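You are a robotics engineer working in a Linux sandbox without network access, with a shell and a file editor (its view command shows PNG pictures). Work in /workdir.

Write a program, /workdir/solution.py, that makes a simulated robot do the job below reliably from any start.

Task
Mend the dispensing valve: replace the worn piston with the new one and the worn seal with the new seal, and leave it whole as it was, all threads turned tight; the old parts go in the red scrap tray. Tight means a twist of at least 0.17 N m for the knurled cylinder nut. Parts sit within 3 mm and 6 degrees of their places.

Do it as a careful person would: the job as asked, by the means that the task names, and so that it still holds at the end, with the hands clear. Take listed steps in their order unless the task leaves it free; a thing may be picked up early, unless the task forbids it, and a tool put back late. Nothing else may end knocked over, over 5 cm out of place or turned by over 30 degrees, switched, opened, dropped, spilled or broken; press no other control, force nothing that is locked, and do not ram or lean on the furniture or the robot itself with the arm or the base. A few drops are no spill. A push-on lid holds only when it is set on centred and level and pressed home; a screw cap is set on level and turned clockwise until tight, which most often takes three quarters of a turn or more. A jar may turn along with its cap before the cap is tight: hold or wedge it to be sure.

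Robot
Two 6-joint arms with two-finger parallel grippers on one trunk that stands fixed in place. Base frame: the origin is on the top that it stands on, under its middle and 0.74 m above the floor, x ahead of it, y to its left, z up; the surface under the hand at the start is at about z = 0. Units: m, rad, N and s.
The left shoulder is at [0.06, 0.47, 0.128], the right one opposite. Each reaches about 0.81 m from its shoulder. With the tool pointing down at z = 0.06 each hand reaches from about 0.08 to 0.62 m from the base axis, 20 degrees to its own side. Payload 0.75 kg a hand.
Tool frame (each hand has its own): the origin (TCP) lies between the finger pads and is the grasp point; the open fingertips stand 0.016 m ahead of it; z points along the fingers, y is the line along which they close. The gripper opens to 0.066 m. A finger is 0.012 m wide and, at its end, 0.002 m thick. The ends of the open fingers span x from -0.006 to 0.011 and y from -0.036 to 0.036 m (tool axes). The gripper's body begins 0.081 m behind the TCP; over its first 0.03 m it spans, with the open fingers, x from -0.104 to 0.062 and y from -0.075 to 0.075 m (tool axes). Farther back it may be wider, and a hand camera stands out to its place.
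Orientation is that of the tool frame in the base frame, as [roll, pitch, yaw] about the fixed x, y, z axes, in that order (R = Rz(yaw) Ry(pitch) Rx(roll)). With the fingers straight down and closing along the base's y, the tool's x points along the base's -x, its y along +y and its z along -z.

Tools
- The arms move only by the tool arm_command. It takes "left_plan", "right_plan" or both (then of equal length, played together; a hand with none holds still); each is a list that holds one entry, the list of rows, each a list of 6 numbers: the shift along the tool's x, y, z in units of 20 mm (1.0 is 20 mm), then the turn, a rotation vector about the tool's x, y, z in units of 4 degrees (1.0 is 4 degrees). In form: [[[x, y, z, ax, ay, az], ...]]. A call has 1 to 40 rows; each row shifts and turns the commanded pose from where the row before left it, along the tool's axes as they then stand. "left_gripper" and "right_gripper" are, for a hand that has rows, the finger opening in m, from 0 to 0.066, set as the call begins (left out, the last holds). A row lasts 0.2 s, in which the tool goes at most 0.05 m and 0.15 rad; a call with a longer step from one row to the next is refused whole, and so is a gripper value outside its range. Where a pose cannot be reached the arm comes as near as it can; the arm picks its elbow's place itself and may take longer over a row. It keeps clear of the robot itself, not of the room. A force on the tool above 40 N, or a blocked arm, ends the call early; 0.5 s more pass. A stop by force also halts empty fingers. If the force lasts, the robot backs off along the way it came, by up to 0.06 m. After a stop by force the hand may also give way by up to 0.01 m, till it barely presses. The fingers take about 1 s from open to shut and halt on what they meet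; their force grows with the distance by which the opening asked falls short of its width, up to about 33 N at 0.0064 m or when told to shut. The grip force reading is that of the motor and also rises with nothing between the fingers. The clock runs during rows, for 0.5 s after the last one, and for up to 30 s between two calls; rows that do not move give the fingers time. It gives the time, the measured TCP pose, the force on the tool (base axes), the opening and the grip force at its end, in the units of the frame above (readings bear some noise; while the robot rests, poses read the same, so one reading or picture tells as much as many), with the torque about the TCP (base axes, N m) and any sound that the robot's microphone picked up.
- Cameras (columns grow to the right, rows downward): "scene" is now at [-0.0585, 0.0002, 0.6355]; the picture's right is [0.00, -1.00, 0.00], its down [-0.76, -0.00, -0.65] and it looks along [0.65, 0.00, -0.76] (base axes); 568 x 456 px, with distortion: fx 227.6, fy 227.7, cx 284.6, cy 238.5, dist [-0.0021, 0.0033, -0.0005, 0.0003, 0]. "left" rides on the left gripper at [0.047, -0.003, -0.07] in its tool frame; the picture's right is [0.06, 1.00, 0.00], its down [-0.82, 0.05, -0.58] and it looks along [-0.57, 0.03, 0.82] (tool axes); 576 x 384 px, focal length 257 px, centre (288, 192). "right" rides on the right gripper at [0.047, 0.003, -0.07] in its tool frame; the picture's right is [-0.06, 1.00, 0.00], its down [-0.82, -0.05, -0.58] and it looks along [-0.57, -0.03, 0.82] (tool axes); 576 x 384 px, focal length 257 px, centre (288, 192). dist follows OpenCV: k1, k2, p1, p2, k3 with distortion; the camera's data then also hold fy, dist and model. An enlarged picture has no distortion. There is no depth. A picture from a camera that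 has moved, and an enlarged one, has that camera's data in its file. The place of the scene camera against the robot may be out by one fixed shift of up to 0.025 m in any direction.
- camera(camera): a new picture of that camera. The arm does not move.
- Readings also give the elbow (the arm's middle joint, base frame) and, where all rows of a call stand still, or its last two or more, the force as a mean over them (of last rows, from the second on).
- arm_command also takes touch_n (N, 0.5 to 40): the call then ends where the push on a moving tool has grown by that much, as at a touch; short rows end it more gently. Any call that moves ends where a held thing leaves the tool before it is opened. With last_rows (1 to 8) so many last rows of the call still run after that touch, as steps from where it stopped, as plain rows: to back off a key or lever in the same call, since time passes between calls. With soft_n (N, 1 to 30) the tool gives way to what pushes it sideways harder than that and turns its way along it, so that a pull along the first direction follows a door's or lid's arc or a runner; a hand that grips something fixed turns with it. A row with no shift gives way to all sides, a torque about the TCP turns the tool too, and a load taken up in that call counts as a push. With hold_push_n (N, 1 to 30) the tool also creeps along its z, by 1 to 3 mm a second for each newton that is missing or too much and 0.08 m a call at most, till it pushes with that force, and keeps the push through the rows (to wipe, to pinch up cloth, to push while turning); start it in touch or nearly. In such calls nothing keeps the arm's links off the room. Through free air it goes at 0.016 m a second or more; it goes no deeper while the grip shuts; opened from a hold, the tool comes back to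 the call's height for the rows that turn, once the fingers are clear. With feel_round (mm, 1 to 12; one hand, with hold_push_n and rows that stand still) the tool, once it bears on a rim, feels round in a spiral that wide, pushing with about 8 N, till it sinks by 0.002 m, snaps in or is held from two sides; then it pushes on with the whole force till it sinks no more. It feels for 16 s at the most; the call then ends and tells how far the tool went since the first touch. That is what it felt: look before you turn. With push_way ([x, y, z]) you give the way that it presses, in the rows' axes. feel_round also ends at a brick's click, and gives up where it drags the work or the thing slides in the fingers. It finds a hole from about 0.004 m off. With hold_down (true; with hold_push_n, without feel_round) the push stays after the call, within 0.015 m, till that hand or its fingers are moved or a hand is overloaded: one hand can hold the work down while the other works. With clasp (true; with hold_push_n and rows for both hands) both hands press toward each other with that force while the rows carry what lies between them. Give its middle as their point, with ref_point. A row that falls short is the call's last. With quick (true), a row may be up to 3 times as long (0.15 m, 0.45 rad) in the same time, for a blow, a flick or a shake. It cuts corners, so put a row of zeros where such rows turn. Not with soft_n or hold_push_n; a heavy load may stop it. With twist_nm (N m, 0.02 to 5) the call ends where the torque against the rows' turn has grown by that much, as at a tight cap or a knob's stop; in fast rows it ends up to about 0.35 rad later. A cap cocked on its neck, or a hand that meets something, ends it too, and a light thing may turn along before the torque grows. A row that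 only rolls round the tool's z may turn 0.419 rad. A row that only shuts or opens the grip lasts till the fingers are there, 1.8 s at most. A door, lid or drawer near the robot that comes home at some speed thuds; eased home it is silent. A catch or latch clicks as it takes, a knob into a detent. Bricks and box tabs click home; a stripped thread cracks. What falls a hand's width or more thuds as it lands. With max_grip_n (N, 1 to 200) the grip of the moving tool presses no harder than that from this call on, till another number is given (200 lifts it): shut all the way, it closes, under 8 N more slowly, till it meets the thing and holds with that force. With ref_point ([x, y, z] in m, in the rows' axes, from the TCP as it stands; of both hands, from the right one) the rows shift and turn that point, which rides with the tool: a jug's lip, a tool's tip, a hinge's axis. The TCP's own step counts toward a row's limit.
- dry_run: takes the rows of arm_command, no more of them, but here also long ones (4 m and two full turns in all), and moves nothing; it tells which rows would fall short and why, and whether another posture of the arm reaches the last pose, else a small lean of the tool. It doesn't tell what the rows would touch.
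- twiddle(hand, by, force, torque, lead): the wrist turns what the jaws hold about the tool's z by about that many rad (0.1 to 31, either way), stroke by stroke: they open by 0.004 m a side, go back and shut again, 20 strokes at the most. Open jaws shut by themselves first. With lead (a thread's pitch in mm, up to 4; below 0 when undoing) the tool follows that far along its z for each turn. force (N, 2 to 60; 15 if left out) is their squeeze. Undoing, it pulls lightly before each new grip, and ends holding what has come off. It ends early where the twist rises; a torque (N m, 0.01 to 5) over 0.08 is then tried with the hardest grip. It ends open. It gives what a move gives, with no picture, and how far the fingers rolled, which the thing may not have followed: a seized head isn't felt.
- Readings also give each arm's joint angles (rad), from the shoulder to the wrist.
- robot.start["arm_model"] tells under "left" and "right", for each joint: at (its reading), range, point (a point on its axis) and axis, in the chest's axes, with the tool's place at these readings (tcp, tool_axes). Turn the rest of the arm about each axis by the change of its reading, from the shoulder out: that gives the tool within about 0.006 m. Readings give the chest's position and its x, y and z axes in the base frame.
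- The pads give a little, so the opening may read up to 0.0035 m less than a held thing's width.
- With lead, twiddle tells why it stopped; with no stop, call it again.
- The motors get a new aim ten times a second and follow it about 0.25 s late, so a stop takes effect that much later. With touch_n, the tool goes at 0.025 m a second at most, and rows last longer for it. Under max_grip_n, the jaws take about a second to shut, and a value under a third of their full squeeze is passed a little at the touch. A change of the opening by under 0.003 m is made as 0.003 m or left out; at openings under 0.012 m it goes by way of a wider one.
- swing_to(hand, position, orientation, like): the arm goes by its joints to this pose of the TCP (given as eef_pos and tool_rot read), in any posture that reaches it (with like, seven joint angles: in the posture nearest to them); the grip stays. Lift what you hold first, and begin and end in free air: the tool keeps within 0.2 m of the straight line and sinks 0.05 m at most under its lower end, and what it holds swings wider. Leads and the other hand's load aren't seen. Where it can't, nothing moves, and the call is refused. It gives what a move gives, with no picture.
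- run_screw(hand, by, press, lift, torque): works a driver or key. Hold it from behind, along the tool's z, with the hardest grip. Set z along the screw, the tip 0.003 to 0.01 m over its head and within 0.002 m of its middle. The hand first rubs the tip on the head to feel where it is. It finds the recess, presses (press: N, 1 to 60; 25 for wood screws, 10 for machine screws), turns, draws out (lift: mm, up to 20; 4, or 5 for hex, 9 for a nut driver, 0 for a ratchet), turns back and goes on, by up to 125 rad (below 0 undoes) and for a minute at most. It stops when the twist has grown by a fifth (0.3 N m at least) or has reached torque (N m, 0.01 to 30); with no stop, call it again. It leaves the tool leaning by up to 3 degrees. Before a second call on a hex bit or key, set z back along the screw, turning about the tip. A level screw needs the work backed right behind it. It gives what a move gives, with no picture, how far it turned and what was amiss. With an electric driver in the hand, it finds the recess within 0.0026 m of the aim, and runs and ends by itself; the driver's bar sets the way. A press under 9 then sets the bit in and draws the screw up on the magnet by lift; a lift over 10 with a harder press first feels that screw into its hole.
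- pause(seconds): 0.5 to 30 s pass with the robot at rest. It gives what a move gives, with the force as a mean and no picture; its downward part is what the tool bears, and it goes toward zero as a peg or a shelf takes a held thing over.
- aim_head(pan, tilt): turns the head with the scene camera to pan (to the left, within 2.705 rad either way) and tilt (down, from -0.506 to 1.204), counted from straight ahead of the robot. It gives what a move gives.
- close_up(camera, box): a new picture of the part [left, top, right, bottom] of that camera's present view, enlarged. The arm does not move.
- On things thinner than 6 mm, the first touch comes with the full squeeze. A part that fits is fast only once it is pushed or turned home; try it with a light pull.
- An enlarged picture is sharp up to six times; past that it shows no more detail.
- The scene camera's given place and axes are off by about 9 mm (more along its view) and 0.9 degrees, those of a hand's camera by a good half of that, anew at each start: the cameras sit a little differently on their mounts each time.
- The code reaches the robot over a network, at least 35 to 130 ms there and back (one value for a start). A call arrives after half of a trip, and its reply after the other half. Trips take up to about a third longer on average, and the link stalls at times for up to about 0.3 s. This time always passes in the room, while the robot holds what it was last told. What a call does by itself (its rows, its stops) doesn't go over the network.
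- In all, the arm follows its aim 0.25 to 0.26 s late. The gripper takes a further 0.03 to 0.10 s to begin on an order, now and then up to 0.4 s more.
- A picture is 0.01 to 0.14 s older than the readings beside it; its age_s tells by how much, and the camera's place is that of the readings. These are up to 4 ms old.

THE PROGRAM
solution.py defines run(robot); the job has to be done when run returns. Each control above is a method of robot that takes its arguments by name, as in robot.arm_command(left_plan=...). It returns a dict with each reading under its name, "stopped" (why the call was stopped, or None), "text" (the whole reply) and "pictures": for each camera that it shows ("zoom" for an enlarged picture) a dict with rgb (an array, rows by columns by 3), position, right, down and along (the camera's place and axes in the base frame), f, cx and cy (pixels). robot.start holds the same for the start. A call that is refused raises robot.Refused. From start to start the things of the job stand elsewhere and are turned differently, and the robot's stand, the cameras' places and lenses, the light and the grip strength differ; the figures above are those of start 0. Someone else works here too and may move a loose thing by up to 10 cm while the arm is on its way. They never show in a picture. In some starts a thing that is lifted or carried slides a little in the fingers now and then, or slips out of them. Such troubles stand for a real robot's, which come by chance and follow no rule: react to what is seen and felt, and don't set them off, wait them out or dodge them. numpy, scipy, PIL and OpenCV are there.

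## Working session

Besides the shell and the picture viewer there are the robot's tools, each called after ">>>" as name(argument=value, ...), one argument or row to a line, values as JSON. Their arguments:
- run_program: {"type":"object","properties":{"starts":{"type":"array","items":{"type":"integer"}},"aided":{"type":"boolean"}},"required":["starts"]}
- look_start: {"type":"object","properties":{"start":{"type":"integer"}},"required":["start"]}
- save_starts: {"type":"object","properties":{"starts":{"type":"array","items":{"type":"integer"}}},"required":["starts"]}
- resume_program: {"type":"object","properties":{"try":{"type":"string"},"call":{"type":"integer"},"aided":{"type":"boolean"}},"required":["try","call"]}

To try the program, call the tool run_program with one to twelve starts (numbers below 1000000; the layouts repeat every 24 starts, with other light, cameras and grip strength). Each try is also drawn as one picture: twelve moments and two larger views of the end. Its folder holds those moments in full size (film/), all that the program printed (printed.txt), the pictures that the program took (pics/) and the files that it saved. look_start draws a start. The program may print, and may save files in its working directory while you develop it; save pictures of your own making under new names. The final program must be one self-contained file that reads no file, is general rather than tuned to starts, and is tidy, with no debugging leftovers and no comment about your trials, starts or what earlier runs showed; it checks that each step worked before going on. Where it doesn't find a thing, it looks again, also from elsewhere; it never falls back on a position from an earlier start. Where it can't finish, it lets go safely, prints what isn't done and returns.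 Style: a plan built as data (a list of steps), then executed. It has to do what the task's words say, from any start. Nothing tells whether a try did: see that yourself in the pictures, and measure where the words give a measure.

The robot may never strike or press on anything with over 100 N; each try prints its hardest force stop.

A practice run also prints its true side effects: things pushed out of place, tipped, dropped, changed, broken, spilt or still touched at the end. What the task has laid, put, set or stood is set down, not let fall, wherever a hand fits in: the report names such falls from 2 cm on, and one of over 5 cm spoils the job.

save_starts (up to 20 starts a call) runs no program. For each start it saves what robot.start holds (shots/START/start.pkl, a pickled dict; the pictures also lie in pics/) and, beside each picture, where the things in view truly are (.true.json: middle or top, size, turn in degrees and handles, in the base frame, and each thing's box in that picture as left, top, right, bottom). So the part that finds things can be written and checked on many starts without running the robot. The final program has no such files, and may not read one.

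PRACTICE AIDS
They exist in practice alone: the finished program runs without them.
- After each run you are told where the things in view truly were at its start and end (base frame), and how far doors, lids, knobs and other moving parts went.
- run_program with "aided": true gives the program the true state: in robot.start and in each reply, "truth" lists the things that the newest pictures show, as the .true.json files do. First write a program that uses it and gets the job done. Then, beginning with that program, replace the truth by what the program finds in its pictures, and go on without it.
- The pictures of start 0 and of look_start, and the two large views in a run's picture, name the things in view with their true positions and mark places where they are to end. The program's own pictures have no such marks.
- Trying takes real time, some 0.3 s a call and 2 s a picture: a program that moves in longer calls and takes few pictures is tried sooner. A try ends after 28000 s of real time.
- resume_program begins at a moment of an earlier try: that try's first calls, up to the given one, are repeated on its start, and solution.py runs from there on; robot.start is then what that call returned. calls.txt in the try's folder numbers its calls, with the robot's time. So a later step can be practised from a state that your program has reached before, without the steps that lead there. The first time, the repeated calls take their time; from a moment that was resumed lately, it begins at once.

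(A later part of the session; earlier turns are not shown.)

```bash
cd /workdir/dev; cat job.py
```

```text
from plan import *
# ---------------------------------------------------------------- moving and looking

def go(bench, arm, q):
    """Takes an arm to joint angles by a free way."""
    for _ in range(3):
        arm.follow(route(bench, arm, q))
        if arm.in_step and np.abs(arm.q - q).max() < 0.06:
            return
    raise Trouble("the %s arm did not get there" % arm.side)


def withdraw(bench, *arms):
    for arm in arms:
        if np.abs(arm.q - HOME).max() > 0.07:
            go(bench, arm, HOME)


def travel(bench, arm, tool):
    """Takes a hand to a pose, with the other arm out of its way."""
    withdraw(bench, bench.right if arm is bench.left else bench.left)
    q = arm.angles(tool)
    if q is None:
        raise Trouble("the %s arm cannot reach there" % arm.side)
    go(bench, arm, q)
    log("   travel t %.0f miss" % arm.last["clock"], gap(tool, arm.tool) * 1000, "q", q)  #dev


def calibrate(bench, arm):
    """Finds out where the arm's camera and hand truly are, from its fingers and from several views of the valve."""
    side, sights = (1 if arm is bench.left else -1), 0
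    mounted = arm.find_mount()
    for yaw, slant in ((-1.0, -0.5), (-0.1, -0.3), (-1.8, -0.3), (-1.2, -0.1), (-0.6, -0.7), (-1.5, -0.7)):
        tool = viewpoint(bench, arm, EZ * 0.07, side * yaw, slant, 0.16 if arm.calibrated else 0.19)
        if tool is not None:
            travel(bench, arm, tool)
            mounted = mounted or arm.find_mount()
            if mounted and bench.look(arm):
                arm.calibrated, sights = True, sights + 1
            if sights == 3:
                return


def scout(bench, thing, place):
    """Searches round a place for a loose thing with the camera of a hand."""
    for arm in sorted(bench.arms, key=lambda arm: (arm is bench.right) != (apply(inv(arm.base), place)[1] < -0.12)):
        way = place - apply(arm.base, arm.chain.points[1])
        tool = viewpoint(bench, arm, place, np.arctan2(way[1], way[0]), -0.5, 0.24)
        if arm.calibrated and tool is not None:
            arm.grip(0.066)
            travel(bench, arm, tool)
            return bench.seek(arm, arm.picture(), thing, place, 0.25)
    return False


def locate(bench, thing):
    """Makes sure where a thing is: by the head, then with the arms out of its sight, then by the hands' cameras."""
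    bench.glance()
    if thing.T is None:
        withdraw(bench, *bench.arms)
        bench.glance()
        bench.chart()
    places = [thing.last_seen, *np.array([[0.1, 0, 0], [0.05, -0.15, 0], [0.05, 0.2, 0], [-0.15, 0.1, 0], [-0.15, -0.15, 0]])]
    if thing.T is None and not any(scout(bench, thing, place) for place in places if place is not None):
        raise Trouble("the %s is nowhere to be seen" % thing.name)


def measure(bench, arm, thing, T, tilt=0.02, rises=(0,)):
    """Fits a thing, expected at T or some mm higher, in a close picture from a hand's camera; None if it is not there."""
    kind, best = thing.kind, (0.45, None)
    view, screens = arm.picture(apply(T, kind.anchor), 1.4 * kind.radius + 0.012), bench.screens(arm, thing)
    shifts = [EZ * rise * MM for rise in rises] + [view.T[:3, k] * way * MM for way in (2, -2, 4.5, -4.5) for k in (1, 0)]
    for shift in shifts:
        found, match = refine(view, kind, moved(T, shift), screens, [0.003] * 3 + [tilt] * 3)
        if match.count > 12:
            best = max(best, (match.share, found), key=first)
        if best[0] > 0.8:
            break
    log("   measure", thing.name, "share %.2f n %d" % (best[0], match.count), gap(T @ pose(kind.anchor), best[1] @ pose(kind.anchor)) * 1000 if best[1] is not None else "NONE %.2f" % match.share); keep("measure", view, [(kind.shape, found if best[1] is None else best[1])], screens)  #dev
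    return best[1]


def sight(bench, arm, thing):
    """Takes a close look at a thing near the hand, and tells whether it is about where it was expected."""
    kind, before = thing.kind, thing.T
    if thing.seated:
        bench.look(arm)
        T = measure(bench, arm, thing, thing.T, rises=(0, 3, 6, 9))
        thing.seated = T is not None and np.linalg.norm((T - thing.seat)[:2, 3]) < 0.004
        if thing.seated:
            thing.T = moved(before, (T - before)[:3, 3] * [0, 0, 1])
            return True
    else:
        view, known = arm.picture(thing.middle, 2 * kind.radius + 0.02), bench.screens(arm, thing)
        sure, T = identify(view, kind, known, thing.middle, 0.003, before)
        log("   sight", thing.name, "sure %.2f" % sure, gap(thing.T, T)[:3] * 1000 if sure else ""); keep("sight", view, [(thing.kind.shape, T)] if sure else [], known)  #dev
        if sure > 0.5:
            bench.note(thing, T)
            change = gap(before @ pose(kind.anchor), thing.T @ pose(kind.anchor))
            return np.linalg.norm(change[:3]) < 0.015 and np.linalg.norm(change[3:]) < 0.3
    if not bench.seek(arm, arm.picture(), thing, thing.middle * [1, 1, 0], 0.2):
        thing.lost()
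    return False


# ---------------------------------------------------------------- taking and putting

def gripped(arm, thing):
    return -0.004 < arm.width - thing.kind.width < 0.003


def close_on(arm, thing, force=200):
    arm.grip(0, force)
    if not gripped(arm, thing):
        raise Trouble("the fingers have missed the %s" % thing.name)


def check_hold(bench, arm, thing):
    """Makes sure that the thing is in the fingers, and measures how it sits there."""
    T = measure(bench, arm, thing, thing.pose, 0.08) if gripped(arm, thing) else None
    if T is None:
        raise Trouble("the %s is not held as it should be" % thing.name)
    thing.grasp = inv(T) @ arm.tool


def reach_for(bench, arm, thing, grasp):
    """Brings the open fingers round a thing."""
    arm.grip(thing.kind.opening)
    travel(bench, arm, backed(thing.T @ grasp))
    if not sight(bench, arm, thing):
        raise Trouble("the %s is not where it was" % thing.name)
    arm.move(thing.T @ grasp)
    if thing.seated:
        bench.look(arm)
    else:
        T = measure(bench, arm, thing, thing.T)
        if T is None:
            raise Trouble("the %s is not between the fingers" % thing.name)
        thing.T = T
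    arm.settle(thing.T @ grasp, 0.0012)


def take(bench, arm, thing, grasp):
    """Grips a thing and lifts it clear."""
    reach_for(bench, arm, thing, grasp)
    close_on(arm, thing)
    if thing.seated and thing.kind is NUT:
        unscrew(bench, arm, thing)
    thing.arm, thing.grasp, thing.seated = arm, grasp, False
    lift(arm, thing)
    check_hold(bench, arm, thing)


def lift(arm, thing):
    start, by = arm.tool, rise(thing.pose)
    arm.move(moved(start, EZ * by), pace=0.006, free=False)
    if arm.tool[2, 3] - start[2, 3] < by / 3:
        raise Trouble("the %s does not come away" % thing.name)


def release(arm, thing, T):
    """Opens the fingers and draws them off a thing that is then at T."""
    arm.grip(thing.kind.opening)
    thing.arm, thing.T = None, T
    arm.move(backed(arm.tool), pace=0.008)


def hover(bench, arm, thing, places):
    """Carries the held thing to over the handiest of some places, and gives that place."""
    _, place = stance(arm, thing, places, thing.grasp, bench.cloud(thing))
    if place is None:
        raise Trouble("there is no room to put the %s" % thing.name)
    travel(bench, arm, moved(place @ thing.grasp, EZ * rise(place)))
    return place


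def set_down(bench, arm, thing, places, tray=None):
    """Sets the held thing down on the mat, or in the tray."""
    place = hover(bench, arm, thing, places)
    if tray and not bench.stays(arm, arm.picture(), tray):
        raise Trouble("the tray is not where it was")
    check_hold(bench, arm, thing)
    arm.move(moved(place @ thing.grasp, -0.002 * EZ), pace=0.005, free=False)
    release(arm, thing, moved(place, (thing.middle - apply(place, thing.kind.anchor)) * [1, 1, 0]))
    sight(bench, arm, thing)


def fetch(bench, thing, places):
    """Takes a thing into the left hand, held so that it can be put at one of its places; by way of the mat if need be."""
    for _ in range(5):
        locate(bench, thing)
        way = direct(bench, thing, places(bench, thing), thing.seated or places is seat_places)
        if way is not None:
            return take(bench, bench.left, thing, way)
        way = None if thing.seated else relay(bench, thing)
        if way is None:
            break
        arm, grasp, rest = way
        take(bench, arm, thing, grasp)
        set_down(bench, arm, thing, rest)
    raise Trouble("the %s cannot be got at" % thing.name)


def empty_hands(bench):
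    """After a mishap, leaves what is still held at a safe place and draws the hands back."""
    for arm in bench.arms:
        thing = bench.held_by(arm)
        if thing and not gripped(arm, thing):
            if thing.over_seat(0.008):
                thing.arm, thing.T, thing.seated = None, thing.seat, True
            else:
                thing.lost()
        elif thing and thing.over_seat(0.004) and thing.height < 0.012:
            thing.seated = True
            return release(arm, thing, moved(thing.seat, EZ * thing.height))
        elif thing:
            if thing.over_seat(0.02):
                arm.move(moved(arm.tool, EZ * rise(thing.pose)), pace=0.006, free=False)
            T = measure(bench, arm, thing, thing.pose, 0.3, (0, -6, -12))
            thing.grasp = thing.grasp if T is None else inv(T) @ arm.tool
            return set_down(bench, arm, thing, parking_places(bench, thing, any_way=True))
        if room(arm.tool, arm.width, bench.cloud()) < 0.015:
            arm.grip(np.clip(arm.width + 0.01, 0.034, 0.066))
            arm.move(backed(arm.tool))


# ---------------------------------------------------------------- fitting

def insert(bench, arm, thing):
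    """Lowers the held thing into the mouth of its seat, feeling round if it is caught there; gives the seat as found."""
    seat = hover(bench, arm, thing, seat_places(bench, thing))
    for offset in np.array([[0, 0, 0], [0, 0, 0], [1.5, 0, 0], [-1.5, 0, 0], [0, 1.5, 0], [0, -1.5, 0]]) * MM:
        mouth = moved(seat, offset + EZ * thing.entry)
        arm.move(moved(mouth @ thing.grasp, EZ * 0.005))
        bench.look(arm)
        check_hold(bench, arm, thing)
        arm.settle(moved(mouth @ thing.grasp, EZ * 0.004), 0.002)
        foot = inv(thing.grasp)[:3, 3]
        arm.trim(foot, mouth[:3, 3])
        arm.sink(foot, thing.height - thing.entry + 0.005)
        log("   sunk to", (thing.pose[:3, 3] - seat[:3, 3]) * 1000, "entry", thing.entry * 1000, "tilt", thing.pose[:2, 2] * 1000)  #dev
        if thing.height < thing.entry - 0.0015:
            return moved(seat, (thing.pose - seat)[:3, 3] * [0.5, 0.5, 0])
    raise Trouble("the %s does not go in" % thing.name)


def push_home(arm, thing, seat):
    """Lowers the held thing along its seat's axis in short moves, pushing harder wherever it makes no headway."""
    for force, step in ((0, max(thing.entry / 6, 0.005)), (6, 0.002), (14, 0.002)):
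        before = np.inf
        while 0.001 < thing.height < before - 0.0015 and thing.over_seat(0.007):
            before = thing.height
            arm.move(moved(seat @ thing.grasp, EZ * max(before - step, -0.001)), pace=0.003, force=-force * EZ)
            log("   pushed with", force, (thing.pose[:3, 3] - thing.seat[:3, 3]) * 1000, (thing.middle - thing.seat[:3, 3])[:2] * 1000)  #dev
    if thing.height > 0.012 or not thing.over_seat(0.007):
        raise Trouble("the %s is stuck above its seat" % thing.name)


def press(bench, arm, thing):
    """Presses on top of a seated thing with the fingertips."""
    tips = pose(EZ * thing.kind.height, down(-np.pi / 2)) @ pose(-np.array([3.4, 0, 16]) * MM)
    _, T = stance(arm, thing, thing.kind.alike(thing.T), tips, bench.cloud(thing))
    if T is None:
        raise Trouble("there is no room to press the %s home" % thing.name)
    arm.grip(0.012 if thing.kind is SEAL else 0.004)
    arm.move(moved(T @ tips, EZ * 0.006))
    bench.look(arm)
    arm.settle(moved(T @ tips, EZ * 0.004), 0.0015)
    arm.move(moved(T @ tips, -EZ * thing.height), pace=0.003, force=-24 * EZ)
    log("   pressed to", (apply(arm.tool, inv(tips)[:3, 3]) - thing.seat[:3, 3]) * 1000, arm.last)  #dev
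    arm.move(backed(T @ tips), pace=0.008, free=False)
    arm.grip(thing.kind.opening)


def sits(bench, arm, thing):
    """Whether a look shows the thing down in its seat."""
    return sight(bench, arm, thing) and abs(thing.height) < 0.002


# ---------------------------------------------------------------- the nuts

PITCH = 0.001
STROKE = 2.85
TIGHT = 0.19


def regrip(bench, arm, nut, to):
    """Lets go of a nut on its stud, turns the wrist back and centres the open fingers on the nut again."""
    arm.grip(nut.kind.opening - 0.004)
    arm.roll(to)
    T = measure(bench, arm, nut, nut.T, 0.01)
    if T is None or np.linalg.norm((T - nut.seat)[:2, 3]) > 0.004:
        raise Trouble("the %s is not on its stud" % nut.name)
    nut.T = moved(nut.T, (T - nut.T)[:3, 3] * [0, 0, 0.5])
    level = pose(apply(nut.T, nut.kind.grasp(0)[:3, 3]), swing(arm.tool[:3, 2], -EZ) @ arm.tool[:3, :3])
    arm.settle(level, 0.0012)


def turn(arm, nut, to, sink=0.0):
    start = arm.q[5]
    arm.roll(to, sink=sink)
    nut.T = moved(nut.T, EZ * max(PITCH * (arm.q[5] - start) / (2 * np.pi), -nut.height))


def unscrew(bench, arm, nut):
    """Undoes the gripped nut stroke by stroke, until a light pull lifts it."""
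    for _ in range(16):
        turn(arm, nut, STROKE)
        if nut.height > 0.0045:
            before = arm.tool
            arm.move(moved(before, EZ * 0.005), pace=0.003, free=False)
            log("   stroke: height %.1f pulled %.1f" % (nut.height * 1000, (arm.tool - before)[2, 3] * 1000))  #dev
            if arm.tool[2, 3] - before[2, 3] > 0.0027:
                return
        regrip(bench, arm, nut, -STROKE)
        close_on(arm, nut)
    raise Trouble("the %s does not come off" % nut.name)


def run_down(bench, arm, nut):
    """Turns the gripped nut, which has just been set on its stud, in quick strokes to well short of its seat."""
    for _ in range(int((nut.height - 0.0012) / (PITCH * STROKE / np.pi))):
        turn(arm, nut, -STROKE, 0.003)
        log("   run down: height %.1f twist %.3f" % (nut.height * 1000, arm.twist))  #dev
        regrip(bench, arm, nut, STROKE)
        close_on(arm, nut)


def wind(arm, nut):
    """Turns the gripped nut on in steps, short ones where it resists; gives the twist that it has borne in one stroke."""
    twists = np.zeros(8)
    while np.sum(twists[-8:] > 0.16) < 5 and twists[-2:].min() < 0.3:
        stiff = twists[-3:].max() > 0.09
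        astray = np.linalg.norm((arm.tool - nut.seat)[:2, 3]) > 0.004 or arm.width < nut.kind.width - 0.0012
        if astray or arm.aim[5] < (-3.0 if stiff else -2.5):
            break
        turn(arm, nut, arm.aim[5] - (0.04 if stiff else 0.2))
        twists = np.r_[twists, arm.twist]
    log("   wound to q6 %.2f h %.1f w %.4f g %.0f off %.1f" % (arm.q[5], nut.height * 1000, arm.width, arm.last[arm.side + "_gripper_force"], np.linalg.norm((arm.tool - nut.seat)[:2, 3]) * 1000), len(twists) - 8, twists[-12:], "max %.2f" % twists.max())  #dev
    return np.sort(twists)[-3:].mean()


def tighten(bench, arm, nut):
    for _ in range(10):
        if wind(arm, nut) > TIGHT and nut.height < 0.002:
            return
        regrip(bench, arm, nut, STROKE)
        close_on(arm, nut)
    raise Trouble("the %s does not get tight" % nut.name)


# ---------------------------------------------------------------- the steps; each tells whether its aim is reached

def survey(bench, _):
    for arm in bench.arms:
        withdraw(bench, arm)
    for pan, tilt in ((0.15, 1.05), (-0.1, 0.95), (0.4, 0.95)):
        bench.head.turn(pan, tilt)
        valve = bench.find_valve(bench.head, bench.head.picture(), np.array([0.3, 0.05, 0]), 0.3)
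        if valve is not None:
            bench.head.fix = inv(valve)
            for arm in bench.arms:
                arm.valve = pose(valve[:3, 3] * [1, 1, 0], rot(EZ * rotvec(valve)[2]))
            bench.glance()
            bench.chart()
            return True
    raise Trouble("the valve is nowhere to be seen")


def get_ready(bench, _):
    for arm in (bench.right, bench.left):
        if not arm.calibrated:
            calibrate(bench, arm)
    return bench.left.calibrated


def find(bench, thing):
    locate(bench, thing)
    return True


def take_off(bench, thing):
    if thing.seated:
        fetch(bench, thing, parking_places)
        set_down(bench, bench.left, thing, parking_places(bench, thing))
    locate(bench, thing)
    return True


def scrap(bench, thing):
    locate(bench, bench.things["tray"])
    locate(bench, thing)
    if not bench.scrapped(thing):
        fetch(bench, thing, tray_places)
        set_down(bench, bench.left, thing, tray_places(bench, thing), bench.things["tray"])
    return bench.scrapped(thing)


def fit_on(bench, thing):
    arm = bench.left
    if thing.seated:
        travel(bench, arm, backed(thing.T @ direct(bench, thing, [thing.seat], True)))
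    else:
        fetch(bench, thing, seat_places)
        seat = insert(bench, arm, thing)
        push_home(arm, thing, seat)
        thing.seated = True
        release(arm, thing, moved(thing.seat, EZ * max(thing.height, 0)))
    if not sight(bench, arm, thing):
        return False
    if thing.kind is SEAL or (thing.height > 0.002 and thing.kind is not SPRING):
        press(bench, arm, thing)
        sight(bench, arm, thing)
    if thing.seated and thing.kind is CYLINDER:
        withdraw(bench, arm)
        if not bench.port_shows():
            thing.T = spun(thing.seat, np.pi)
    if thing.seated and np.all(np.abs(gap(thing.T, thing.seat)) < [0.002] * 3 + [0.1] * 3):
        return True
    take_off(bench, thing)
    return False


def fasten(bench, nut):
    arm = bench.left
    if nut.seated:
        reach_for(bench, arm, nut, direct(bench, nut, [nut.seat], True))
        close_on(arm, nut)
    else:
        fetch(bench, nut, seat_places)
        insert(bench, arm, nut)
        nut.T, nut.arm, nut.seated = moved(nut.seat, EZ * nut.height), None, True
        run_down(bench, arm, nut)
    tighten(bench, arm, nut)
    release(arm, nut, nut.seat)
    return sight(bench, arm, nut) and abs(nut.height) < 0.002


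def stand_back(bench, _):
    withdraw(bench, *bench.arms)
    return True


PLAN = [
    ("look over the bench", survey, None),
    ("find out where the hands truly are", get_ready, None),
    ("find the new seal", find, "new seal"),
    ("find the new piston", find, "new piston"),
    ("take off the left nut", take_off, "left nut"),
    ("take off the right nut", take_off, "right nut"),
    ("take off the cylinder", take_off, "cylinder"),
    ("take off the spring", take_off, "spring"),
    ("put the worn piston in the tray", scrap, "worn piston"),
    ("put the worn seal in the tray", scrap, "worn seal"),
    ("fit the new seal", fit_on, "new seal"),
    ("fit the new piston", fit_on, "new piston"),
    ("fit the spring", fit_on, "spring"),
    ("fit the cylinder", fit_on, "cylinder"),
    ("screw the right nut tight", fasten, "right nut"),
    ("screw the left nut tight", fasten, "left nut"),
    ("take the hands clear", stand_back, None),
]


def carry_out(bench, step, name):
    """Tries a step until its aim is reached, emptying the hands after each mishap; tells whether it was."""
    for attempt in range(6):
        try:
            if attempt:
                empty_hands(bench)
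            if step(bench, bench.things.get(name)):
                return True
        except (Trouble, bench.robot.Refused) as trouble:
            print("Trouble: %s." % trouble)
            log("  TROUBLE", trouble, "| call", bench.robot.number()); bench.robot.troubled()  #dev
    return False


def run(robot):
    bench = Bench(robot)
    for number, (words, step, name) in enumerate(PLAN):
        if not carry_out(bench, step, name):
            carry_out(bench, stand_back, None)
            print("Not done: %s." % "; ".join(words for words, _, _ in PLAN[number:-1]))
            return
    print("The valve is mended.")
```

```bash
cd /workdir/dev; cat plan.py model.py
```

```text
from bench import *
# ---------------------------------------------------------------- planning

LEANS = np.radians(np.arange(-165, 181, 15))
HANDOVER = np.array([0.16, 0.0, 0.0])


def rise(T):
    """How far a thing at T goes straight up before it is carried: clear of the studs if it is on the valve."""
    return max(0.145 - T[2, 3], 0.02) if np.linalg.norm(T[:2, 3]) < 0.04 and T[2, 3] > 0.04 else 0.035


def room(tool, width, cloud, floor=-1.0):
    """The room round a hand at a pose; for the fingers, only what stands above the floor counts."""
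    local = apply(inv(tool), cloud)
    near = np.all(np.abs(local - [-0.02, 0, -0.11]) < [0.12, 0.11, 0.16], axis=1)
    fingers = fingers_shape(round(width, 3)).distance(local[near & (cloud[:, 2] > floor)])
    return min(fingers, HAND.distance(local[near]) - 0.004, HAND.bottom(tool) - 0.006, 0.03)


def forearm_room(arm, q, cloud):
    _, elbow, wrist = apply(arm.base, arm.chain.bones(q))
    along = np.clip((cloud - elbow) @ (wrist - elbow) / np.sum((wrist - elbow) ** 2), 0, 1)
    return np.linalg.norm(cloud - elbow - np.outer(along, wrist - elbow), axis=1).min(initial=1) - 0.045


def posture(arm, tools, width, cloud, floor=-1.0):
    """What it costs the arm to take its tool through some poses; endless if it cannot, or has no room."""
    slant, shoulder = angle(tools[0][:3, 2], -EZ), apply(arm.base, arm.chain.points[1])
    stretch = max(np.linalg.norm(apply(tool, -EZ * WRIST) - shoulder) for tool in tools)
    if slant > 1.0 or stretch > 0.59:
        return np.inf
    space = 1
    for tool in tools:
        space = min(space, room(tool, width, cloud, floor))
        if space < 0.004:
            return np.inf
    q = arm.angles(tools[0])
    if q is None or q[1] < -0.7 or q[4] < 0.35 or abs(q[3]) > 1.3 or abs(q[5]) > 2.9 or np.any(q[1:5] > arm.chain.limits[1, 1:5] - 0.08):
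        return np.inf
    if forearm_room(arm, q, cloud) < 0.01:
        return np.inf
    return slant ** 2 + 0.6 * (1 - space / 0.03) ** 3 + 8 * max(stretch - 0.56, 0) + 0.02 * q[5] ** 2 + 0.05 * q[3] ** 2


def stance(arm, thing, poses, grasp, cloud):
    """Of some poses of a thing, the one at which the arm holds it best by a grasp: (cost, pose)."""
    best, kind = (np.inf, None), thing.kind
    for T in poses:
        tool = T @ grasp
        if abs(tool[2, 1]) > 0.15 or tool[2, 2] > -0.5:
            continue
        tips = fingers_shape(round(kind.opening, 3)).bottom(tool)
        if tips > kind.shape.bottom(T):
            near = cloud[np.abs(cloud - tool[:3, 3]).max(1) < 0.3]
            tools = [tool, backed(tool), moved(tool, EZ * rise(T))]
            best = min(best, (posture(arm, tools, kind.opening, near, tips - 0.0005), T), key=first)
    return best


def bare_spots(bench, thing, count, handover=False):
    """Places on the mat with room round them: to park a thing, or to hand it over to the left arm."""
    away = np.linalg.norm((bench.bare - apply(bench.left.base, bench.left.chain.points[1]))[:, :2], axis=1)
    spots = bench.bare[(away > 0.27) & (away < 0.54)]
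    free = cKDTree(bench.cloud(thing)[:, :2]).query(spots[:, :2])[0] - thing.kind.radius
    middle = np.linalg.norm(spots - apply(bench.left.base, HANDOVER), axis=1)
    cost = middle if handover else np.linalg.norm(spots, axis=1) + 2 * np.maximum(0.15 - middle, 0)
    cost = cost + 4 * np.maximum(0.055 - free, 0) + 100 * (free < 0.02 + 0.02 * handover)
    for other in bench.things.values():
        if other.kind in (PISTON, SEAL) and other is not thing and other.T is not None and not other.seated:
            cost += 2 * np.maximum(0.12 - np.linalg.norm((spots - other.middle)[:, :2], axis=1), 0)
    chosen = []
    for k in np.argsort(cost):
        if cost[k] < 100 and len(chosen) < count and all(np.linalg.norm(spots[k] - spot) > 0.05 for spot in chosen):
            chosen.append(spots[k])
    return chosen


def rests(kind, spots, tilt):
    """The poses in which a thing may be set down on some spots."""
    return [kind.lying(spot, tilt, heading) for spot in spots for heading in kind.headings(tilt, np.radians(30))]


def spins(kind, poses):
    return [alike for T in poses for alike in kind.alike(T)]


def parking_places(bench, thing, any_way=False):
    kind, spots = thing.kind, bare_spots(bench, thing, 2)
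    return spins(kind, [T for tilt in (kind.tilts if any_way else [kind.laid]) for T in rests(kind, spots, tilt)])


def tray_places(bench, thing):
    """The poses in the tray that keep the thing clear of the walls and of what is in it."""
    tray, cloud, kind = bench.things["tray"].T, bench.cloud(thing), thing.kind
    cloud = cloud[(cloud[:, 2] > 0.012) & (np.linalg.norm(cloud - tray[:3, 3], axis=1) < 0.1)]
    spots = [apply(tray, [x, 0, 0]) * [1, 1, 0] + EZ * 0.004 for x in (-0.04, -0.02, 0, 0.02, 0.04)]
    return spins(kind, [T for T in rests(kind, spots, kind.laid) if kind.shape.distance(apply(inv(T), cloud)) > 0.009])


def seat_places(bench, thing):
    return thing.kind.alike(thing.seat) if thing.kind.round else [thing.seat]


def picks(arm, thing, T, cloud, most=np.pi):
    """For each lean of the hand by which the arm can take a thing that is at T: (cost, lean, the pose spun to suit)."""
    kind = thing.kind
    found = [(lean, stance(arm, thing, kind.alike(T), kind.grasp(lean), cloud)) for lean in LEANS if abs(lean) < most + 0.01]
    return sorted([(cost, lean, T) for lean, (cost, T) in found if cost < np.inf], key=first)


def direct(bench, thing, places, on_valve):
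    """The best grasp by which the left arm can take a thing to one of some places, or None."""
    arm, kind, cloud, best = bench.left, thing.kind, bench.cloud(thing), (np.inf, None)
    for cost, lean, T in picks(arm, thing, thing.T, cloud, kind.lean if on_valve else np.pi):
        if cost < best[0]:
            grasp = inv(thing.T) @ T @ kind.grasp(lean)
            cost += stance(arm, thing, places, kind.grasp(lean) if kind.round else grasp, cloud)[0]
            best = min(best, (cost, grasp), key=first)
    return best[1]


def relay(bench, thing):
    """A move by either arm to a place on the mat from which the thing is easier to fit: (arm, grasp, places), or None."""
    kind, cloud, tilt = thing.kind, bench.cloud(thing), angle(thing.T[:3, 2], EZ)
    ways = [(cost + 0.2 * (arm is bench.right), arm, lean, T) for arm in bench.arms if arm.calibrated
            for cost, lean, T in picks(arm, thing, thing.T, cloud)]
    tilts = [laid for laid in kind.tilts if kind.laid <= laid <= max(tilt + 0.1, kind.laid)]
    spots, best = bare_spots(bench, thing, 6, True), (np.inf, None)
    for laid in tilts:
        least = 3 * max(laid - 0.8 - kind.lean, 0)
        for place in rests(kind, spots, laid):
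            options = [(cost + stance(arm, thing, kind.alike(place), kind.grasp(lean), cloud)[0], arm, lean, T)
                       for cost, arm, lean, T in ways if cost + least < best[0]]
            cost, arm, lean, T = min(options, key=first, default=(np.inf, None, 0, None))
            if cost + least < best[0]:
                cost += min([more + turn ** 2 + 2 * (abs(turn) > kind.lean + 0.01) for more, turn, _ in
                             picks(bench.left, thing, place, cloud, max(laid, kind.lean))], default=np.inf)
                best = min(best, (cost, (arm, inv(thing.T) @ T @ kind.grasp(lean), kind.alike(place))), key=first)
    return best[1]


def route(bench, arm, goal):
    """Joint angles that take the arm, with what it holds, to the goal's; the shoulder lifts it over what is between."""
    held = bench.held_by(arm)
    cloud = bench.cloud(held)

    def space(q):
        tool = arm.tool_at(q, arm.errors)
        least = min(room(tool, arm.width, cloud), forearm_room(arm, q, cloud), tool[2, 3] - 0.016)
        if held:
            T, shape = tool @ inv(held.grasp), held.kind.shape
            least = min(least, shape.bottom(T), shape.distance(apply(inv(T), cloud[np.abs(cloud - T[:3, 3]).max(1) < 0.1])))
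        return least

    def clear(path, need):
        return all(space(q) > need for q in path)

    def tops(q):
        """The points above one end that can be reached with nearly as much room as there is at that end."""
        need, below = min(space(q) / 2, 0.008), q
        for lift in (0, 0.05, 0.1, 0.16, 0.24, 0.34, 0.5):
            top = q - [0, lift, 0, 0, 0, 0]
            if lift and not clear(arm.between(below, top, 0.015), need):
                return
            below = top
            if space(top) > 0.02:
                yield lift, top

    ends = list(tops(goal))
    for _, up, a, back, b in sorted([(up + back, up, a, back, b) for up, a in tops(arm.q) for back, b in ends], key=first):
        if clear(arm.between(a, b, 0.02), 0.02):
            rising, sinking = arm.between(arm.q, a, 0.018) + [a], [b] + arm.between(b, goal, 0.018)
            return rising * bool(up) + arm.between(a, b, 0.04) + sinking * bool(back)
    raise Trouble("the %s arm has no free way" % arm.side)


def viewpoint(bench, arm, at, yaw, slant, distance):
    """A pose, as near as may be to a yaw and a slant, from which the hand camera has a point in sight; or None."""
    cloud, best = bench.cloud(), (np.inf, None)
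    for turn in np.radians([0, -25, 25, -50, 50]):
        for more in (0, -0.25, -0.5):
            R = down(yaw + turn) @ rot(EY * (slant + more))
            tool = pose(at - R @ [0.015, 0, distance], R)
            if room(tool, 0.066, cloud) > 0.025 and posture(arm, [tool], 0.066, cloud) < np.inf:
                best = min(best, (turn ** 2 + 3 * more ** 2, tool), key=first)
    return best[1]
from see import *
# ---------------------------------------------------------------- the things (sizes in mm, origin under the middle)

STUD = 29
PORT = np.array([-24, 0, 38]) * MM


def stand_shape():
    """The bolted part of the valve: plate, legs, body and the two studs."""
    shape = Shape().box((-24, 24), (-38, 38), (40, 72)).box((-39.1, 39.1), (-65.1, 65.1), (0, 6.5), "xy", (1,))
    for side in (-1, 1):
        shape.box((-21, 21), (24 * side, 38 * side), (8, 40), "z")
        shape.ring(6, 9, (-27, 54 * side)).ring(6, 9, (27, 54 * side))
        shape.drum(2.95, (72, 130.5), (0, side * STUD), rings=(0,)).ring(1.85, 133.1, (0, side * STUD))
    return shape.ring(12.25, 72)


def piston_shape():
    shape = Shape().drum(17.03, (35.9, 46.7)).ring(15.87, 48).ring(17.03, 39).ring(17.03, 42.5)
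    shape.drum(7.03, (48, 56.4)).ring(5.55, 58)
    return shape.drum(3, (5, 34.7), rings=()).drum(1.3, (0, 5), rings=(0,), wall=False)


def seal_shape():
    return Shape().drum(11.03, (1.3, 22)).drum(9.7, (0, 1.3), rings=(), wall=False).ring(11.03, 4.4).ring(11.03, 7.3)


def nut_shape():
    return Shape().drum(10.9, (3.8, 12.9)).drum(7.5, (0, 4), rings=()).ring(10.22, 14).ring(3.95, 14).ring(3.28, 13.5)


def tray_shape():
    shape = Shape().box((-66, 66), (-51, 51), (0, 4), "")
    for side in (-1, 1):
        shape.box((-69, 69), (50 * side, 54 * side), (0, 28), "").line((-58, 54 * side, 28), (58, 54 * side, 28))
        shape.box((65 * side, 69 * side), (-54, 54), (0, 28), "").line((69 * side, -43, 28), (69 * side, 43, 28))
    return shape


def finger_edges(width):
    shape = Shape()
    for side in (-1, 1):
        for a, b in (((7.7, -0.11, 16), (-1.78, -0.11, 16)), ((-1.78, -0.11, 16), (-14.57, 3.5, -20)),
                     ((8.52, 2.74, 14), (12.33, 11.16, -5))):
            shape.line(*[(x, side * (width / MM / 2 + y), z) for x, y, z in (a, b)])
    return shape


@lru_cache(maxsize=32)
def fingers_shape(width):
    shape = Shape()
    for side in (-1, 1):
        sections = ((16, -1.8, 8.6, 1.8), (-20, -14.6, 15.3, 18), (-55, -27, 22, 36), (-81, -36, 24, 42))
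        shape.solid([(x, side * (width / MM / 2 + y), z) for z, x0, x1, thick in sections
                     for x in (x0, x1) for y in (0, thick)], 0.6)
    return shape


HAND = (Shape().box((-104, 62), (-30, 30), (-111, -81)).box((-40, 35), (-75, 75), (-111, -81))
        .box((30, 64), (-22, 22), (-90, -58)).box((-50, 50), (-50, 50), (-240, -111)))
STAND = stand_shape()
HEAD_POLE = Shape().drum(50, (0, 250))
LINK = Shape().box((-45, 45), (-45, 45), (-40, 340))


class Kind:
    """How a thing looks, how it comes to rest on the mat, and how it is held.

    Tint is against the mat's. Anchor and radius give the middle and the size of its bulk. Tilts are its ways of lying
    and laid the one in which it is set down (degrees). A round thing looks alike all round its own z. The fingers take
    it across its width at the height of its grip, its axis crossing the tool's x at pad. On the valve the hand may lean
    by so many degrees against that axis.
    """

    def __init__(self, shape, tint, anchor, radius, tilts=(0,), laid=0, round=True, width=0, grip=0, lean=0, pad=2):
        self.shape, self.tint, self.round = shape, np.array(tint), round
        self.anchor, self.radius, self.width, self.grip = EZ * anchor * MM, radius * MM, width * MM, grip * MM
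        self.tilts, self.laid, self.lean = np.radians(tilts), np.radians(laid), np.radians(lean)
        self.step = np.pi / 12 if round else np.pi
        self.opening = min(self.width + 0.014, 0.066)
        self.pad, self.height = np.array([pad, 0, 10.5]) * MM, np.vstack(shape.corners)[:, 2].max()

    def lying(self, at, tilt=0.0, heading=0.0):
        """Its pose at rest with the anchor over a point of the surface."""
        R = rot(EZ * heading) @ rot(EY * tilt)
        return pose(at - R @ self.anchor * [1, 1, 0] - EZ * self.shape.bottom(pose(R=R)), R)

    def headings(self, tilt, step):
        if abs(np.sin(tilt)) > 0.01:
            return np.arange(0, 2 * np.pi, step)
        return [0.0] if self.round else np.arange(-np.pi / 2, np.pi / 2, step)

    def alike(self, T):
        """The poses that cannot be told from T."""
        return [spun(T, turn) for turn in np.arange(0, 6.28, self.step)]

    def grasp(self, lean):
        """The tool's pose in the thing's own frame; the fingers close along its x."""
        return pose(EZ * self.grip, down(-np.pi / 2) @ rot(EY * lean)) @ pose(-self.pad)


GREY = (0.23, 0.08)
SQUAT = dict(tilts=(0, 90, 180))
TOPPLING = dict(tilts=(0, 66, 90, 136, 180), laid=66)
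SEAL = Kind(seal_shape().ring(3.13, 21.3), GREY, 11, 12, width=21, grip=17.5, **SQUAT)
WORN_SEAL = Kind(seal_shape().ring(4.55, 22), (0.5, -0.28), 11, 12, width=21, grip=17.5, **SQUAT)
PISTON = Kind(piston_shape(), (0.18, 0.05), 41, 16, width=33, grip=41, lean=45, **TOPPLING)
WORN_PISTON = Kind(piston_shape(), (0.3, -0.03), 41, 16, width=33, grip=41, lean=45, **TOPPLING)
SPRING = Kind(Coil(8.95, 1.17, 20), (0.38, -0.7), 10, 11, (0, 90), width=19.5, grip=11, lean=30)
NUT = Kind(nut_shape(), GREY, 8, 11, width=20.6, grip=8, pad=0, **SQUAT)
CYLINDER = Kind(Shape().box((-23.9, 23.9), (-38, 38), (0, 52)).ring(3.3, 52, (0, STUD)).ring(3.3, 52, (0, -STUD)),
                (-0.36, 0.58), 26, 34, round=False, width=47.8, grip=33, lean=15)
HOLDER = Kind(Shape().box((-30, 30), (-30, 30), (0, 38), levels=(1,)).ring(3.4, 38), GREY, 19, 36, round=False)
TRAY = Kind(tray_shape(), (1.2, -0.09), 14, 62, round=False)
```

```bash
cd /workdir/dev; cat arm.py kin.py
```

```text
from kin import *
from find import *
class Trouble(Exception):
    """Something did not go as it should."""


MOUNTS = {side: pose([0.0472, -0.0029 * s, -0.07], Rotation.from_matrix(np.c_[
    [0.0594 * s, 0.9982, 0], [-0.8167, 0.0486 * s, -0.5749], [-0.5739, 0.0348 * s, 0.8182]]).as_matrix())
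    for side, s in (("left", 1), ("right", -1))}
STIFFNESS = np.array([45, 265, 230, 78, 37, 10.4])
SAG = np.array([0, -11, -4, 0, 0, 0]) * 0.001
FRICTION = np.array([3, 17, 10, 2, 5, 3]) * 0.001
HOME = np.array([0, -0.35, 1.6, 0, 1.89, 0])


class Arm:
    """One arm: where its tool truly is in the valve's frame, and moves that allow for its soft, sticky joints.

    Errors holds the offsets of the six joints, three sags, the valve's shift and turn, and what is left over near the
    present posture. Band holds, for each joint, the middle and the half width of the lag at which it stays put.
    """

    def __init__(self, robot, side):
        self.robot, self.side, self.chain = robot, side, Chain(robot.start, side)
        self.mount, self.mat = MOUNTS[side], mat_tint(robot.start["pictures"][side])
        self.valve, self.errors, self.calibrated = np.eye(4), np.zeros(18), False
        self.doubt = np.diag(np.r_[[0.025] * 6, [0.012] * 3, 0.02, 0.02, 0.03, [0.0007] * 3, [0.003] * 3] ** 2)
        self.band = np.c_[SAG, FRICTION]
        self.band_doubt = np.array([np.diag([0.005, 0.3 * half]) ** 2 for half in FRICTION])
        self.read(robot.start)
        self.seen_at, self.command, self.in_step = self.q, None, False

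    def read(self, reply):
        self.width, self.torque = reply[self.side + "_width"], reply[self.side + "_ft_torque"][2]
        self.q = self.blend(np.array(reply[self.side + "_joint angles"])[JOINTS], read_pose(reply, self.side))
        self.last = {k: reply.get(k) for k in ("clock", self.side + "_ft_force", self.side + "_ft_torque", self.side + "_gripper_force", "sound", "stopped")}  #dev
        if reply.get("sound") or reply.get("stopped"): log("   !!", reply["text"][:300].replace("\n", " | "))  #dev

    def blend(self, q, T):
        """The joint angles that agree best with a reading of the joints and a reading of the pose."""
        here, J = self.chain.forward(q)
        weight = 1 / np.repeat([0.0001, 0.001], 3) ** 2
        return q + np.linalg.solve(J.T @ (weight[:, None] * J) + np.eye(6) / 0.001 ** 2, J.T @ (weight * gap(here, T)))

    def bent(self, q, errors):
        """The true joint angles: the read ones with their offsets and their sag under the arm's weight."""
        T, J = self.chain.forward(q)
        lever = (J[2] + 0.1 * np.cross(J[3:].T, -T[:3, 2])[:, 2]) / 0.3
        return q + errors[:6] + np.r_[0, errors[6], errors[7], errors[8], errors[8], 0] * lever

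    def frame(self, errors):
        """The robot's base in the valve's frame."""
        return inv(nudged(self.valve, np.r_[errors[9:11], 0, 0, 0, errors[11]]))

    def tool_at(self, q, errors):
        return nudged(self.frame(errors) @ self.chain.forward(self.bent(q, errors))[0], errors[12:])

    @property
    def tool(self):
        return self.tool_at(self.q, self.errors)

    @property
    def base(self):
        return self.frame(self.errors)

    @property
    def fingers(self):
        return fingers_shape(round(self.width, 4)), self.tool

    def body(self):
        """The solids of the whole arm with their poses."""
        bones = apply(self.base, self.chain.bones(self.q))
        links = [(LINK, pose(a, swing(EZ, b - a))) for a, b in zip(bones, bones[1:])]
        return [self.fingers, (HAND, self.tool), *links]

    def angles(self, goal, q=None):
        """The joint readings, next to q or in the usual posture, at which the tool truly has this pose; or None."""
        goal = inv(self.base) @ nudged(goal, -self.errors[12:])
        true = self.chain.solve(goal, self.chain.guess(goal) if q is None else self.bent(q, self.errors))
        if true is None:
            return None
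        q = true - self.errors[:6]
        return q + true - self.bent(q, self.errors)

    def picture(self, at=None, radius=0.0):
        """A view from the hand camera, enlarged round a point if one is given."""
        if at is None:
            picture = self.robot.camera(camera=self.side)["pictures"][self.side]
        else:
            whole = View(self.robot.start["pictures"][self.side], self.tool @ self.mount)
            picture = self.robot.close_up(camera=self.side, box=whole.box(at, radius))["pictures"]["zoom"]
        view = View(picture, mat=self.mat)
        self.q = self.blend(self.q, view.T @ inv(MOUNTS[self.side]))
        view.T = self.tool @ self.mount
        return view

    def learn(self, camera, information):
        """Takes in a measurement of where the hand camera is."""
        travel = np.abs(self.q - self.seen_at).max()
        kept = np.r_[np.ones(12), np.full(6, np.exp(-travel / 0.25) * 0.95)]
        fresh = np.r_[np.zeros(12), [0.0007] * 3, [0.003] * 3] ** 2 * (1 - kept ** 2)
        before, doubt = self.errors * kept, self.doubt * np.outer(kept, kept) + np.diag(fresh)
        noise = np.linalg.inv(information + np.eye(6)) * 0.7 ** 2 + np.diag(np.repeat([0.0001, 0.001], 3) ** 2)
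        errors = before
        for _ in range(3):
            here = self.tool_at(self.q, errors) @ self.mount
            H = np.stack([gap(here, self.tool_at(self.q, errors + step) @ self.mount) for step in np.eye(18) * 1e-6], 1) / 1e-6
            gain = doubt @ H.T @ np.linalg.inv(H @ doubt @ H.T + noise)
            errors = before + gain @ (gap(here, camera) + H @ (errors - before))
        self.errors, self.doubt, self.seen_at = errors, (np.eye(18) - gain @ H) @ doubt, self.q

    def find_mount(self):
        """Measures how the camera sits on the hand, from the fingers' edges at two openings."""
        sights, start = [], self.mount
        for width, radius in ((0.018, 0.024), (0.044, 0.036)):
            self.grip(width)
            view = self.picture(apply(self.tool, [0, 0, 0.004]), radius)
            view.T = start
            sights.append((view, finger_edges(self.width), lambda x: start @ inv(nudged(start, x)), ()))
        match = fit(sights, [0.005] * 3 + [0.008] * 3, np.array([3, 2, 1.2, 0.6, 0.3, 0.2]) * MM, search=0.012)
        log("  mount", self.side, "share %.2f" % match.share, match.count, match.numbers * 1000)  #dev
        if match.share > 0.6:
            self.mount = nudged(start, match.numbers)
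        return match.share > 0.6

    def send(self, rows, **options):
        """Plays rows; a stop leaves the commanded pose unknown."""
        for k in range(0, len(rows), 40):
            reply = self.robot.arm_command(**{self.side + "_plan": [rows[k:k + 40]]}, **options)
            self.read(reply)
            if reply["stopped"]:
                self.in_step = False
                raise Trouble("the %s arm was stopped: %s" % (self.side, reply["stopped"]))

    def synchronise(self):
        """Makes the commanded pose known exactly, by a swing to where the tool is."""
        q = self.q + SAG
        self.command, self.band[:, 0], self.in_step = self.chain.forward(q)[0], SAG, True
        self.band_doubt[:, 0, 0] += 0.003 ** 2
        self.read(self.robot.swing_to(hand=self.side, position=self.command[:3, 3].tolist(), like=np.insert(q, 2, 0).tolist(),
                                      orientation=Rotation.from_matrix(self.command[:3, :3]).as_euler("xyz").tolist()))

    def play(self, commands, **options):
        """Takes the commanded pose through those of these joint angles."""
        rows = []
        for q in commands:
            whole = gap(self.command, self.chain.forward(q)[0])
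            parts = int(max(np.linalg.norm(whole[:3]) / 0.048, np.linalg.norm(whole[3:]) / 0.145)) + 1
            for _ in range(parts):
                after = nudged(self.command, whole / parts)
                step = inv(self.command) @ after
                rows.append(np.r_[step[:3, 3] / 0.02, np.degrees(rotvec(step)) / 4].tolist())
                self.command = after
        self.send(rows, **options)

    def between(self, a, b, pace):
        """Joint angles on the straight way from a to b, a row's travel apart."""
        J = self.chain.forward((a + b) / 2)[1]
        parts = int(max(np.linalg.norm(J[:3] @ (b - a)) / pace, np.abs(b - a).max() / 0.13, np.linalg.norm(J[3:] @ (b - a)) / 0.13)) + 1
        return list(a + np.outer(np.arange(1, parts + 1) / parts, b - a))

    def follow(self, path, force=None, free=True):
        """Goes through joint angles, each joint led by as much as its friction takes.

        With force, the tool also presses that hard at the end. Only a free move teaches the joints' dead bands, or
        shows that the robot has left its commanded pose elsewhere.
        """
        if not self.in_step:
            self.synchronise()
        path = np.array([self.q, *path])
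        path = np.vstack([path[:-1], path[-2] + np.outer([0.7, 1], path[-1] - path[-2])])
        bias, half = self.band.T
        commands, way, mark = [], np.zeros(6), path[0]
        for before, q in zip(path, path[1:]):
            going = np.abs(q - mark) > 0.0003
            way, mark = np.where(going, np.sign(q - mark), way), np.where(going, q, mark)
            if not commands:
                commands.append(before + bias + 0.9 * way * half)
            commands.append(q + bias + way * half)
        lead = commands[-1]
        if force is None:
            commands += [lead, lead, path[-1] + bias + 0.3 * way * half]
        else:
            extra = self.levers(np.zeros(3)).T @ force / STIFFNESS
            commands += [lead + extra * share for share in (0, 0, 0.2, 0.4, 0.6, 0.8, 1, 1, 1)]
        self.play(commands)
        if free and force is None:
            self.in_step = bool(np.all(np.abs(path[-1] - self.q) < 0.015 + 1.5 * half))
            if not self.in_step: log("   !! out of step", (path[-1] - self.q) * 1000, self.band[:, 0] * 1000)  #dev
            self.learn_bands(lead - self.q, way * self.in_step, path)

    def learn_bands(self, lag, way, path):
        self.band_doubt[:, 0, 0] += (0.0005 + 0.01 * min(np.abs(path[-1] - path[0])[:5].max(), 0.5)) ** 2
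        self.band_doubt[:, 1, 1] += 0.0002 ** 2
        for j in np.flatnonzero(way):
            H = np.array([1, way[j]])
            turned = (self.q[j] - (path[:, j].min() if way[j] > 0 else path[:, j].max())) * way[j]
            surprise = lag[j] - H @ self.band[j]
            if abs(surprise) < 0.03 and (turned > 0.0015 or surprise * way[j] > 0):
                gain = self.band_doubt[j] @ H / (H @ self.band_doubt[j] @ H + 0.0008 ** 2)
                self.band[j] += gain * surprise
                self.band_doubt[j] -= np.outer(gain, H @ self.band_doubt[j])

    def move(self, goal, pace=0.01, **options):
        """Goes to a pose along a straight line."""
        T, path = self.tool, [self.q]
        whole = gap(T, goal)
        parts = int(max(np.linalg.norm(whole[:3]) / pace, np.linalg.norm(whole[3:]) / min(0.13, 6 * pace))) + 1
        for k in range(1, parts + 1):
            path.append(self.angles(nudged(T, whole * k / parts), path[-1]))
            if path[-1] is None or np.abs(path[-1] - path[-2]).max() > 0.6:
                raise Trouble("the %s arm cannot reach there" % self.side)
        self.follow(path[1:], **options)
        log("    move t %.0f miss" % self.last["clock"], gap(goal, self.tool) * 1000, "w %.4f" % self.width, "F", self.last[self.side + "_ft_force"])  #dev

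    def settle(self, goal, within):
        """Moves until the tool is this near to the goal, or after some tries nearly so."""
        for slack in (1, 1.25, 1.6, 2, 2.5):
            miss = gap(self.tool, goal)
            if np.linalg.norm(miss[:3]) < within * slack and np.linalg.norm(miss[3:]) < 0.012 * slack:
                return
            self.move(goal, pace=np.clip(np.linalg.norm(miss[:3]) / 4, 0.003, 0.01))
        if np.linalg.norm(gap(self.tool, goal)[:3]) > 0.004:
            self.in_step = False
            raise Trouble("the %s hand does not settle" % self.side)

    @property
    def aim(self):
        """The joint angles of the commanded pose."""
        return self.chain.solve(self.command, self.q)

    @property
    def twist(self):
        """The torque against a clockwise turn of the upright tool, less the wrist's friction: as read, and by the lag."""
        middle, half = self.band[5]
        return (self.torque + STIFFNESS[5] * (self.q[5] + middle - self.aim[5])) / 2 - STIFFNESS[5] * half

    def levers(self, point):
        """How fast each joint moves a point of the tool."""
        T, J = self.chain.forward(self.q)
        return self.base[:3, :3] @ (J[:3] + np.cross(J[3:].T, T[:3, :3] @ point).T)

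    def trim(self, point, target, within=0.0004, tries=8):
        """Pulses two joints until the shoulder alone would lower a point of the tool onto the target."""
        boost, last = np.zeros(2), np.zeros(2)
        for attempt in range(tries + 1):
            J, miss = self.levers(point), target - apply(self.tool, point)
            flatten = np.c_[np.eye(2), -J[:2, 1] / J[2, 1]]
            J, miss = flatten @ J, flatten @ miss
            if np.linalg.norm(miss) < within or attempt == tries:
                log("    trimmed in", attempt, miss * 1000)  #dev
                return
            pair = max([[3, 4], [0, 4], [3, 2], [0, 2]], key=lambda pair: min(np.linalg.svd(J[:, pair])[1][-1], 0.1))
            turn = np.linalg.solve(J[:, pair], miss)
            turn *= np.abs(turn) * np.linalg.norm(J[:, pair], axis=0) > 0.45 * within
            boost = np.where(turn * last > 0.5 * last ** 2, boost + 0.002, 0 * boost)
            rest, pulse, last = self.aim, self.aim, turn
            rest[pair] = np.where(turn != 0, (self.q + self.band[:, 0])[pair] + turn, rest[pair])
            pulse[pair] = rest[pair] + np.sign(turn) * (self.band[pair, 1] + boost) + 0.5 * turn
            self.play([pulse, pulse, rest])

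    def sink(self, point, depth):
        """Lowers a point of the tool with the shoulder alone, while friction holds the other joints."""
        start, turn = self.aim, -depth / self.levers(point)[2, 1]
        edge = self.q[1] + self.band[1, 0] + np.sign(turn) * self.band[1, 1]
        shares = np.r_[np.linspace(0, 1, int(abs(depth) / 0.002) + 2), 1]
        self.play([np.r_[start[0], edge + share * turn, start[2:]] for share in shares])

    def grip(self, width, force=200):
        """Sets the fingers while the arm rests."""
        if not self.in_step:
            self.synchronise()
        rows = 4 + int(abs(width - self.width) > 0.04) * 2
        self.play([self.q + self.band[:, 0]] * rows, max_grip_n=force, **{self.side + "_gripper": float(width)})

    def roll(self, to, pace=0.4, sink=0.0):
        """Commands the wrist to an angle, which rises anticlockwise as seen from behind, and the tool on along its z."""
        turn = to - self.aim[5]
        rows = int(abs(turn) / pace) + 1
        self.command = spun(self.command, -turn) @ pose(EZ * sink)
        self.send([[0, 0, sink / 0.02, 0, 0, 0]] * bool(sink) + [[0, 0, 0, 0, 0, -np.degrees(turn / rows) / 4]] * rows + [[0] * 6])
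from geo import *
# ---------------------------------------------------------------- the arms

JOINTS = [0, 1, 3, 4, 5, 6]
WRIST = 0.2


class Chain:
    """The arm's geometry as the motors' readings give it."""

    def __init__(self, start, side):
        model = start["arm_model"][side]
        chest = pose(start["chest position"], Rotation.from_matrix(np.array(start["chest axes"]).T).as_matrix())
        self.rest = np.array(model["at"])[JOINTS]
        self.limits = np.array(model["range"])[JOINTS].T
        self.points = apply(chest, np.array(model["point"])[JOINTS])
        self.axes = unit(np.array(model["axis"])[JOINTS] @ chest[:3, :3].T)
        self.tool = chest @ pose(model["tcp"], Rotation.from_matrix(np.array(model["tool_axes"]).T).as_matrix())

    def forward(self, q):
        """The tool's pose and its Jacobian."""
        T, axes, points = np.eye(4), [], []
        for axis, point, turn in zip(self.axes, self.points, q - self.rest):
            axes.append(T[:3, :3] @ axis)
            points.append(apply(T, point))
            R = cv2.Rodrigues(axis * turn)[0]
            T = T @ pose(point - R @ point, R)
        T = T @ self.tool
        return T, np.c_[np.cross(axes, T[:3, 3] - np.array(points)), axes].T

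    def solve(self, goal, q):
        """The joint angles next to q that give the pose, or None."""
        for _ in range(40):
            T, J = self.forward(q)
            miss = gap(T, goal)
            if np.abs(miss).max() < 1e-6:
                return q
            step = np.linalg.solve(J.T @ J + 1e-7 * np.eye(6), J.T @ miss)
            q = np.clip(q + step * min(1, 0.4 / np.abs(step).max()), *self.limits)
        return None

    def guess(self, goal):
        """Joint angles from which solve finds the usual posture for a pose."""
        way = apply(goal, -EZ * WRIST) - self.points[1]
        q = np.array([-np.arctan2(way[1], way[0]), 0.2, 1.3, 0, 1.4, 0])
        turn = inv(self.forward(q)[0]) @ goal
        q[5] = -np.arctan2(turn[1, 0] - turn[0, 1], turn[0, 0] + turn[1, 1])
        return q

    def bones(self, q):
        """Where the shoulder, the elbow and the wrist are."""
        turn = rot(self.axes[0] * (q[0] - self.rest[0])) @ rot(self.axes[1] * (q[1] - self.rest[1]))
        elbow = self.points[1] + turn @ (self.points[2] - self.points[1])
        return np.array([self.points[1], elbow, apply(self.forward(q)[0], -EZ * WRIST)])


def read_pose(reply, side):
    return pose(reply[side + "_eef_pos"], Rotation.from_euler("xyz", reply[side + "_tool_rot"]).as_matrix())
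```

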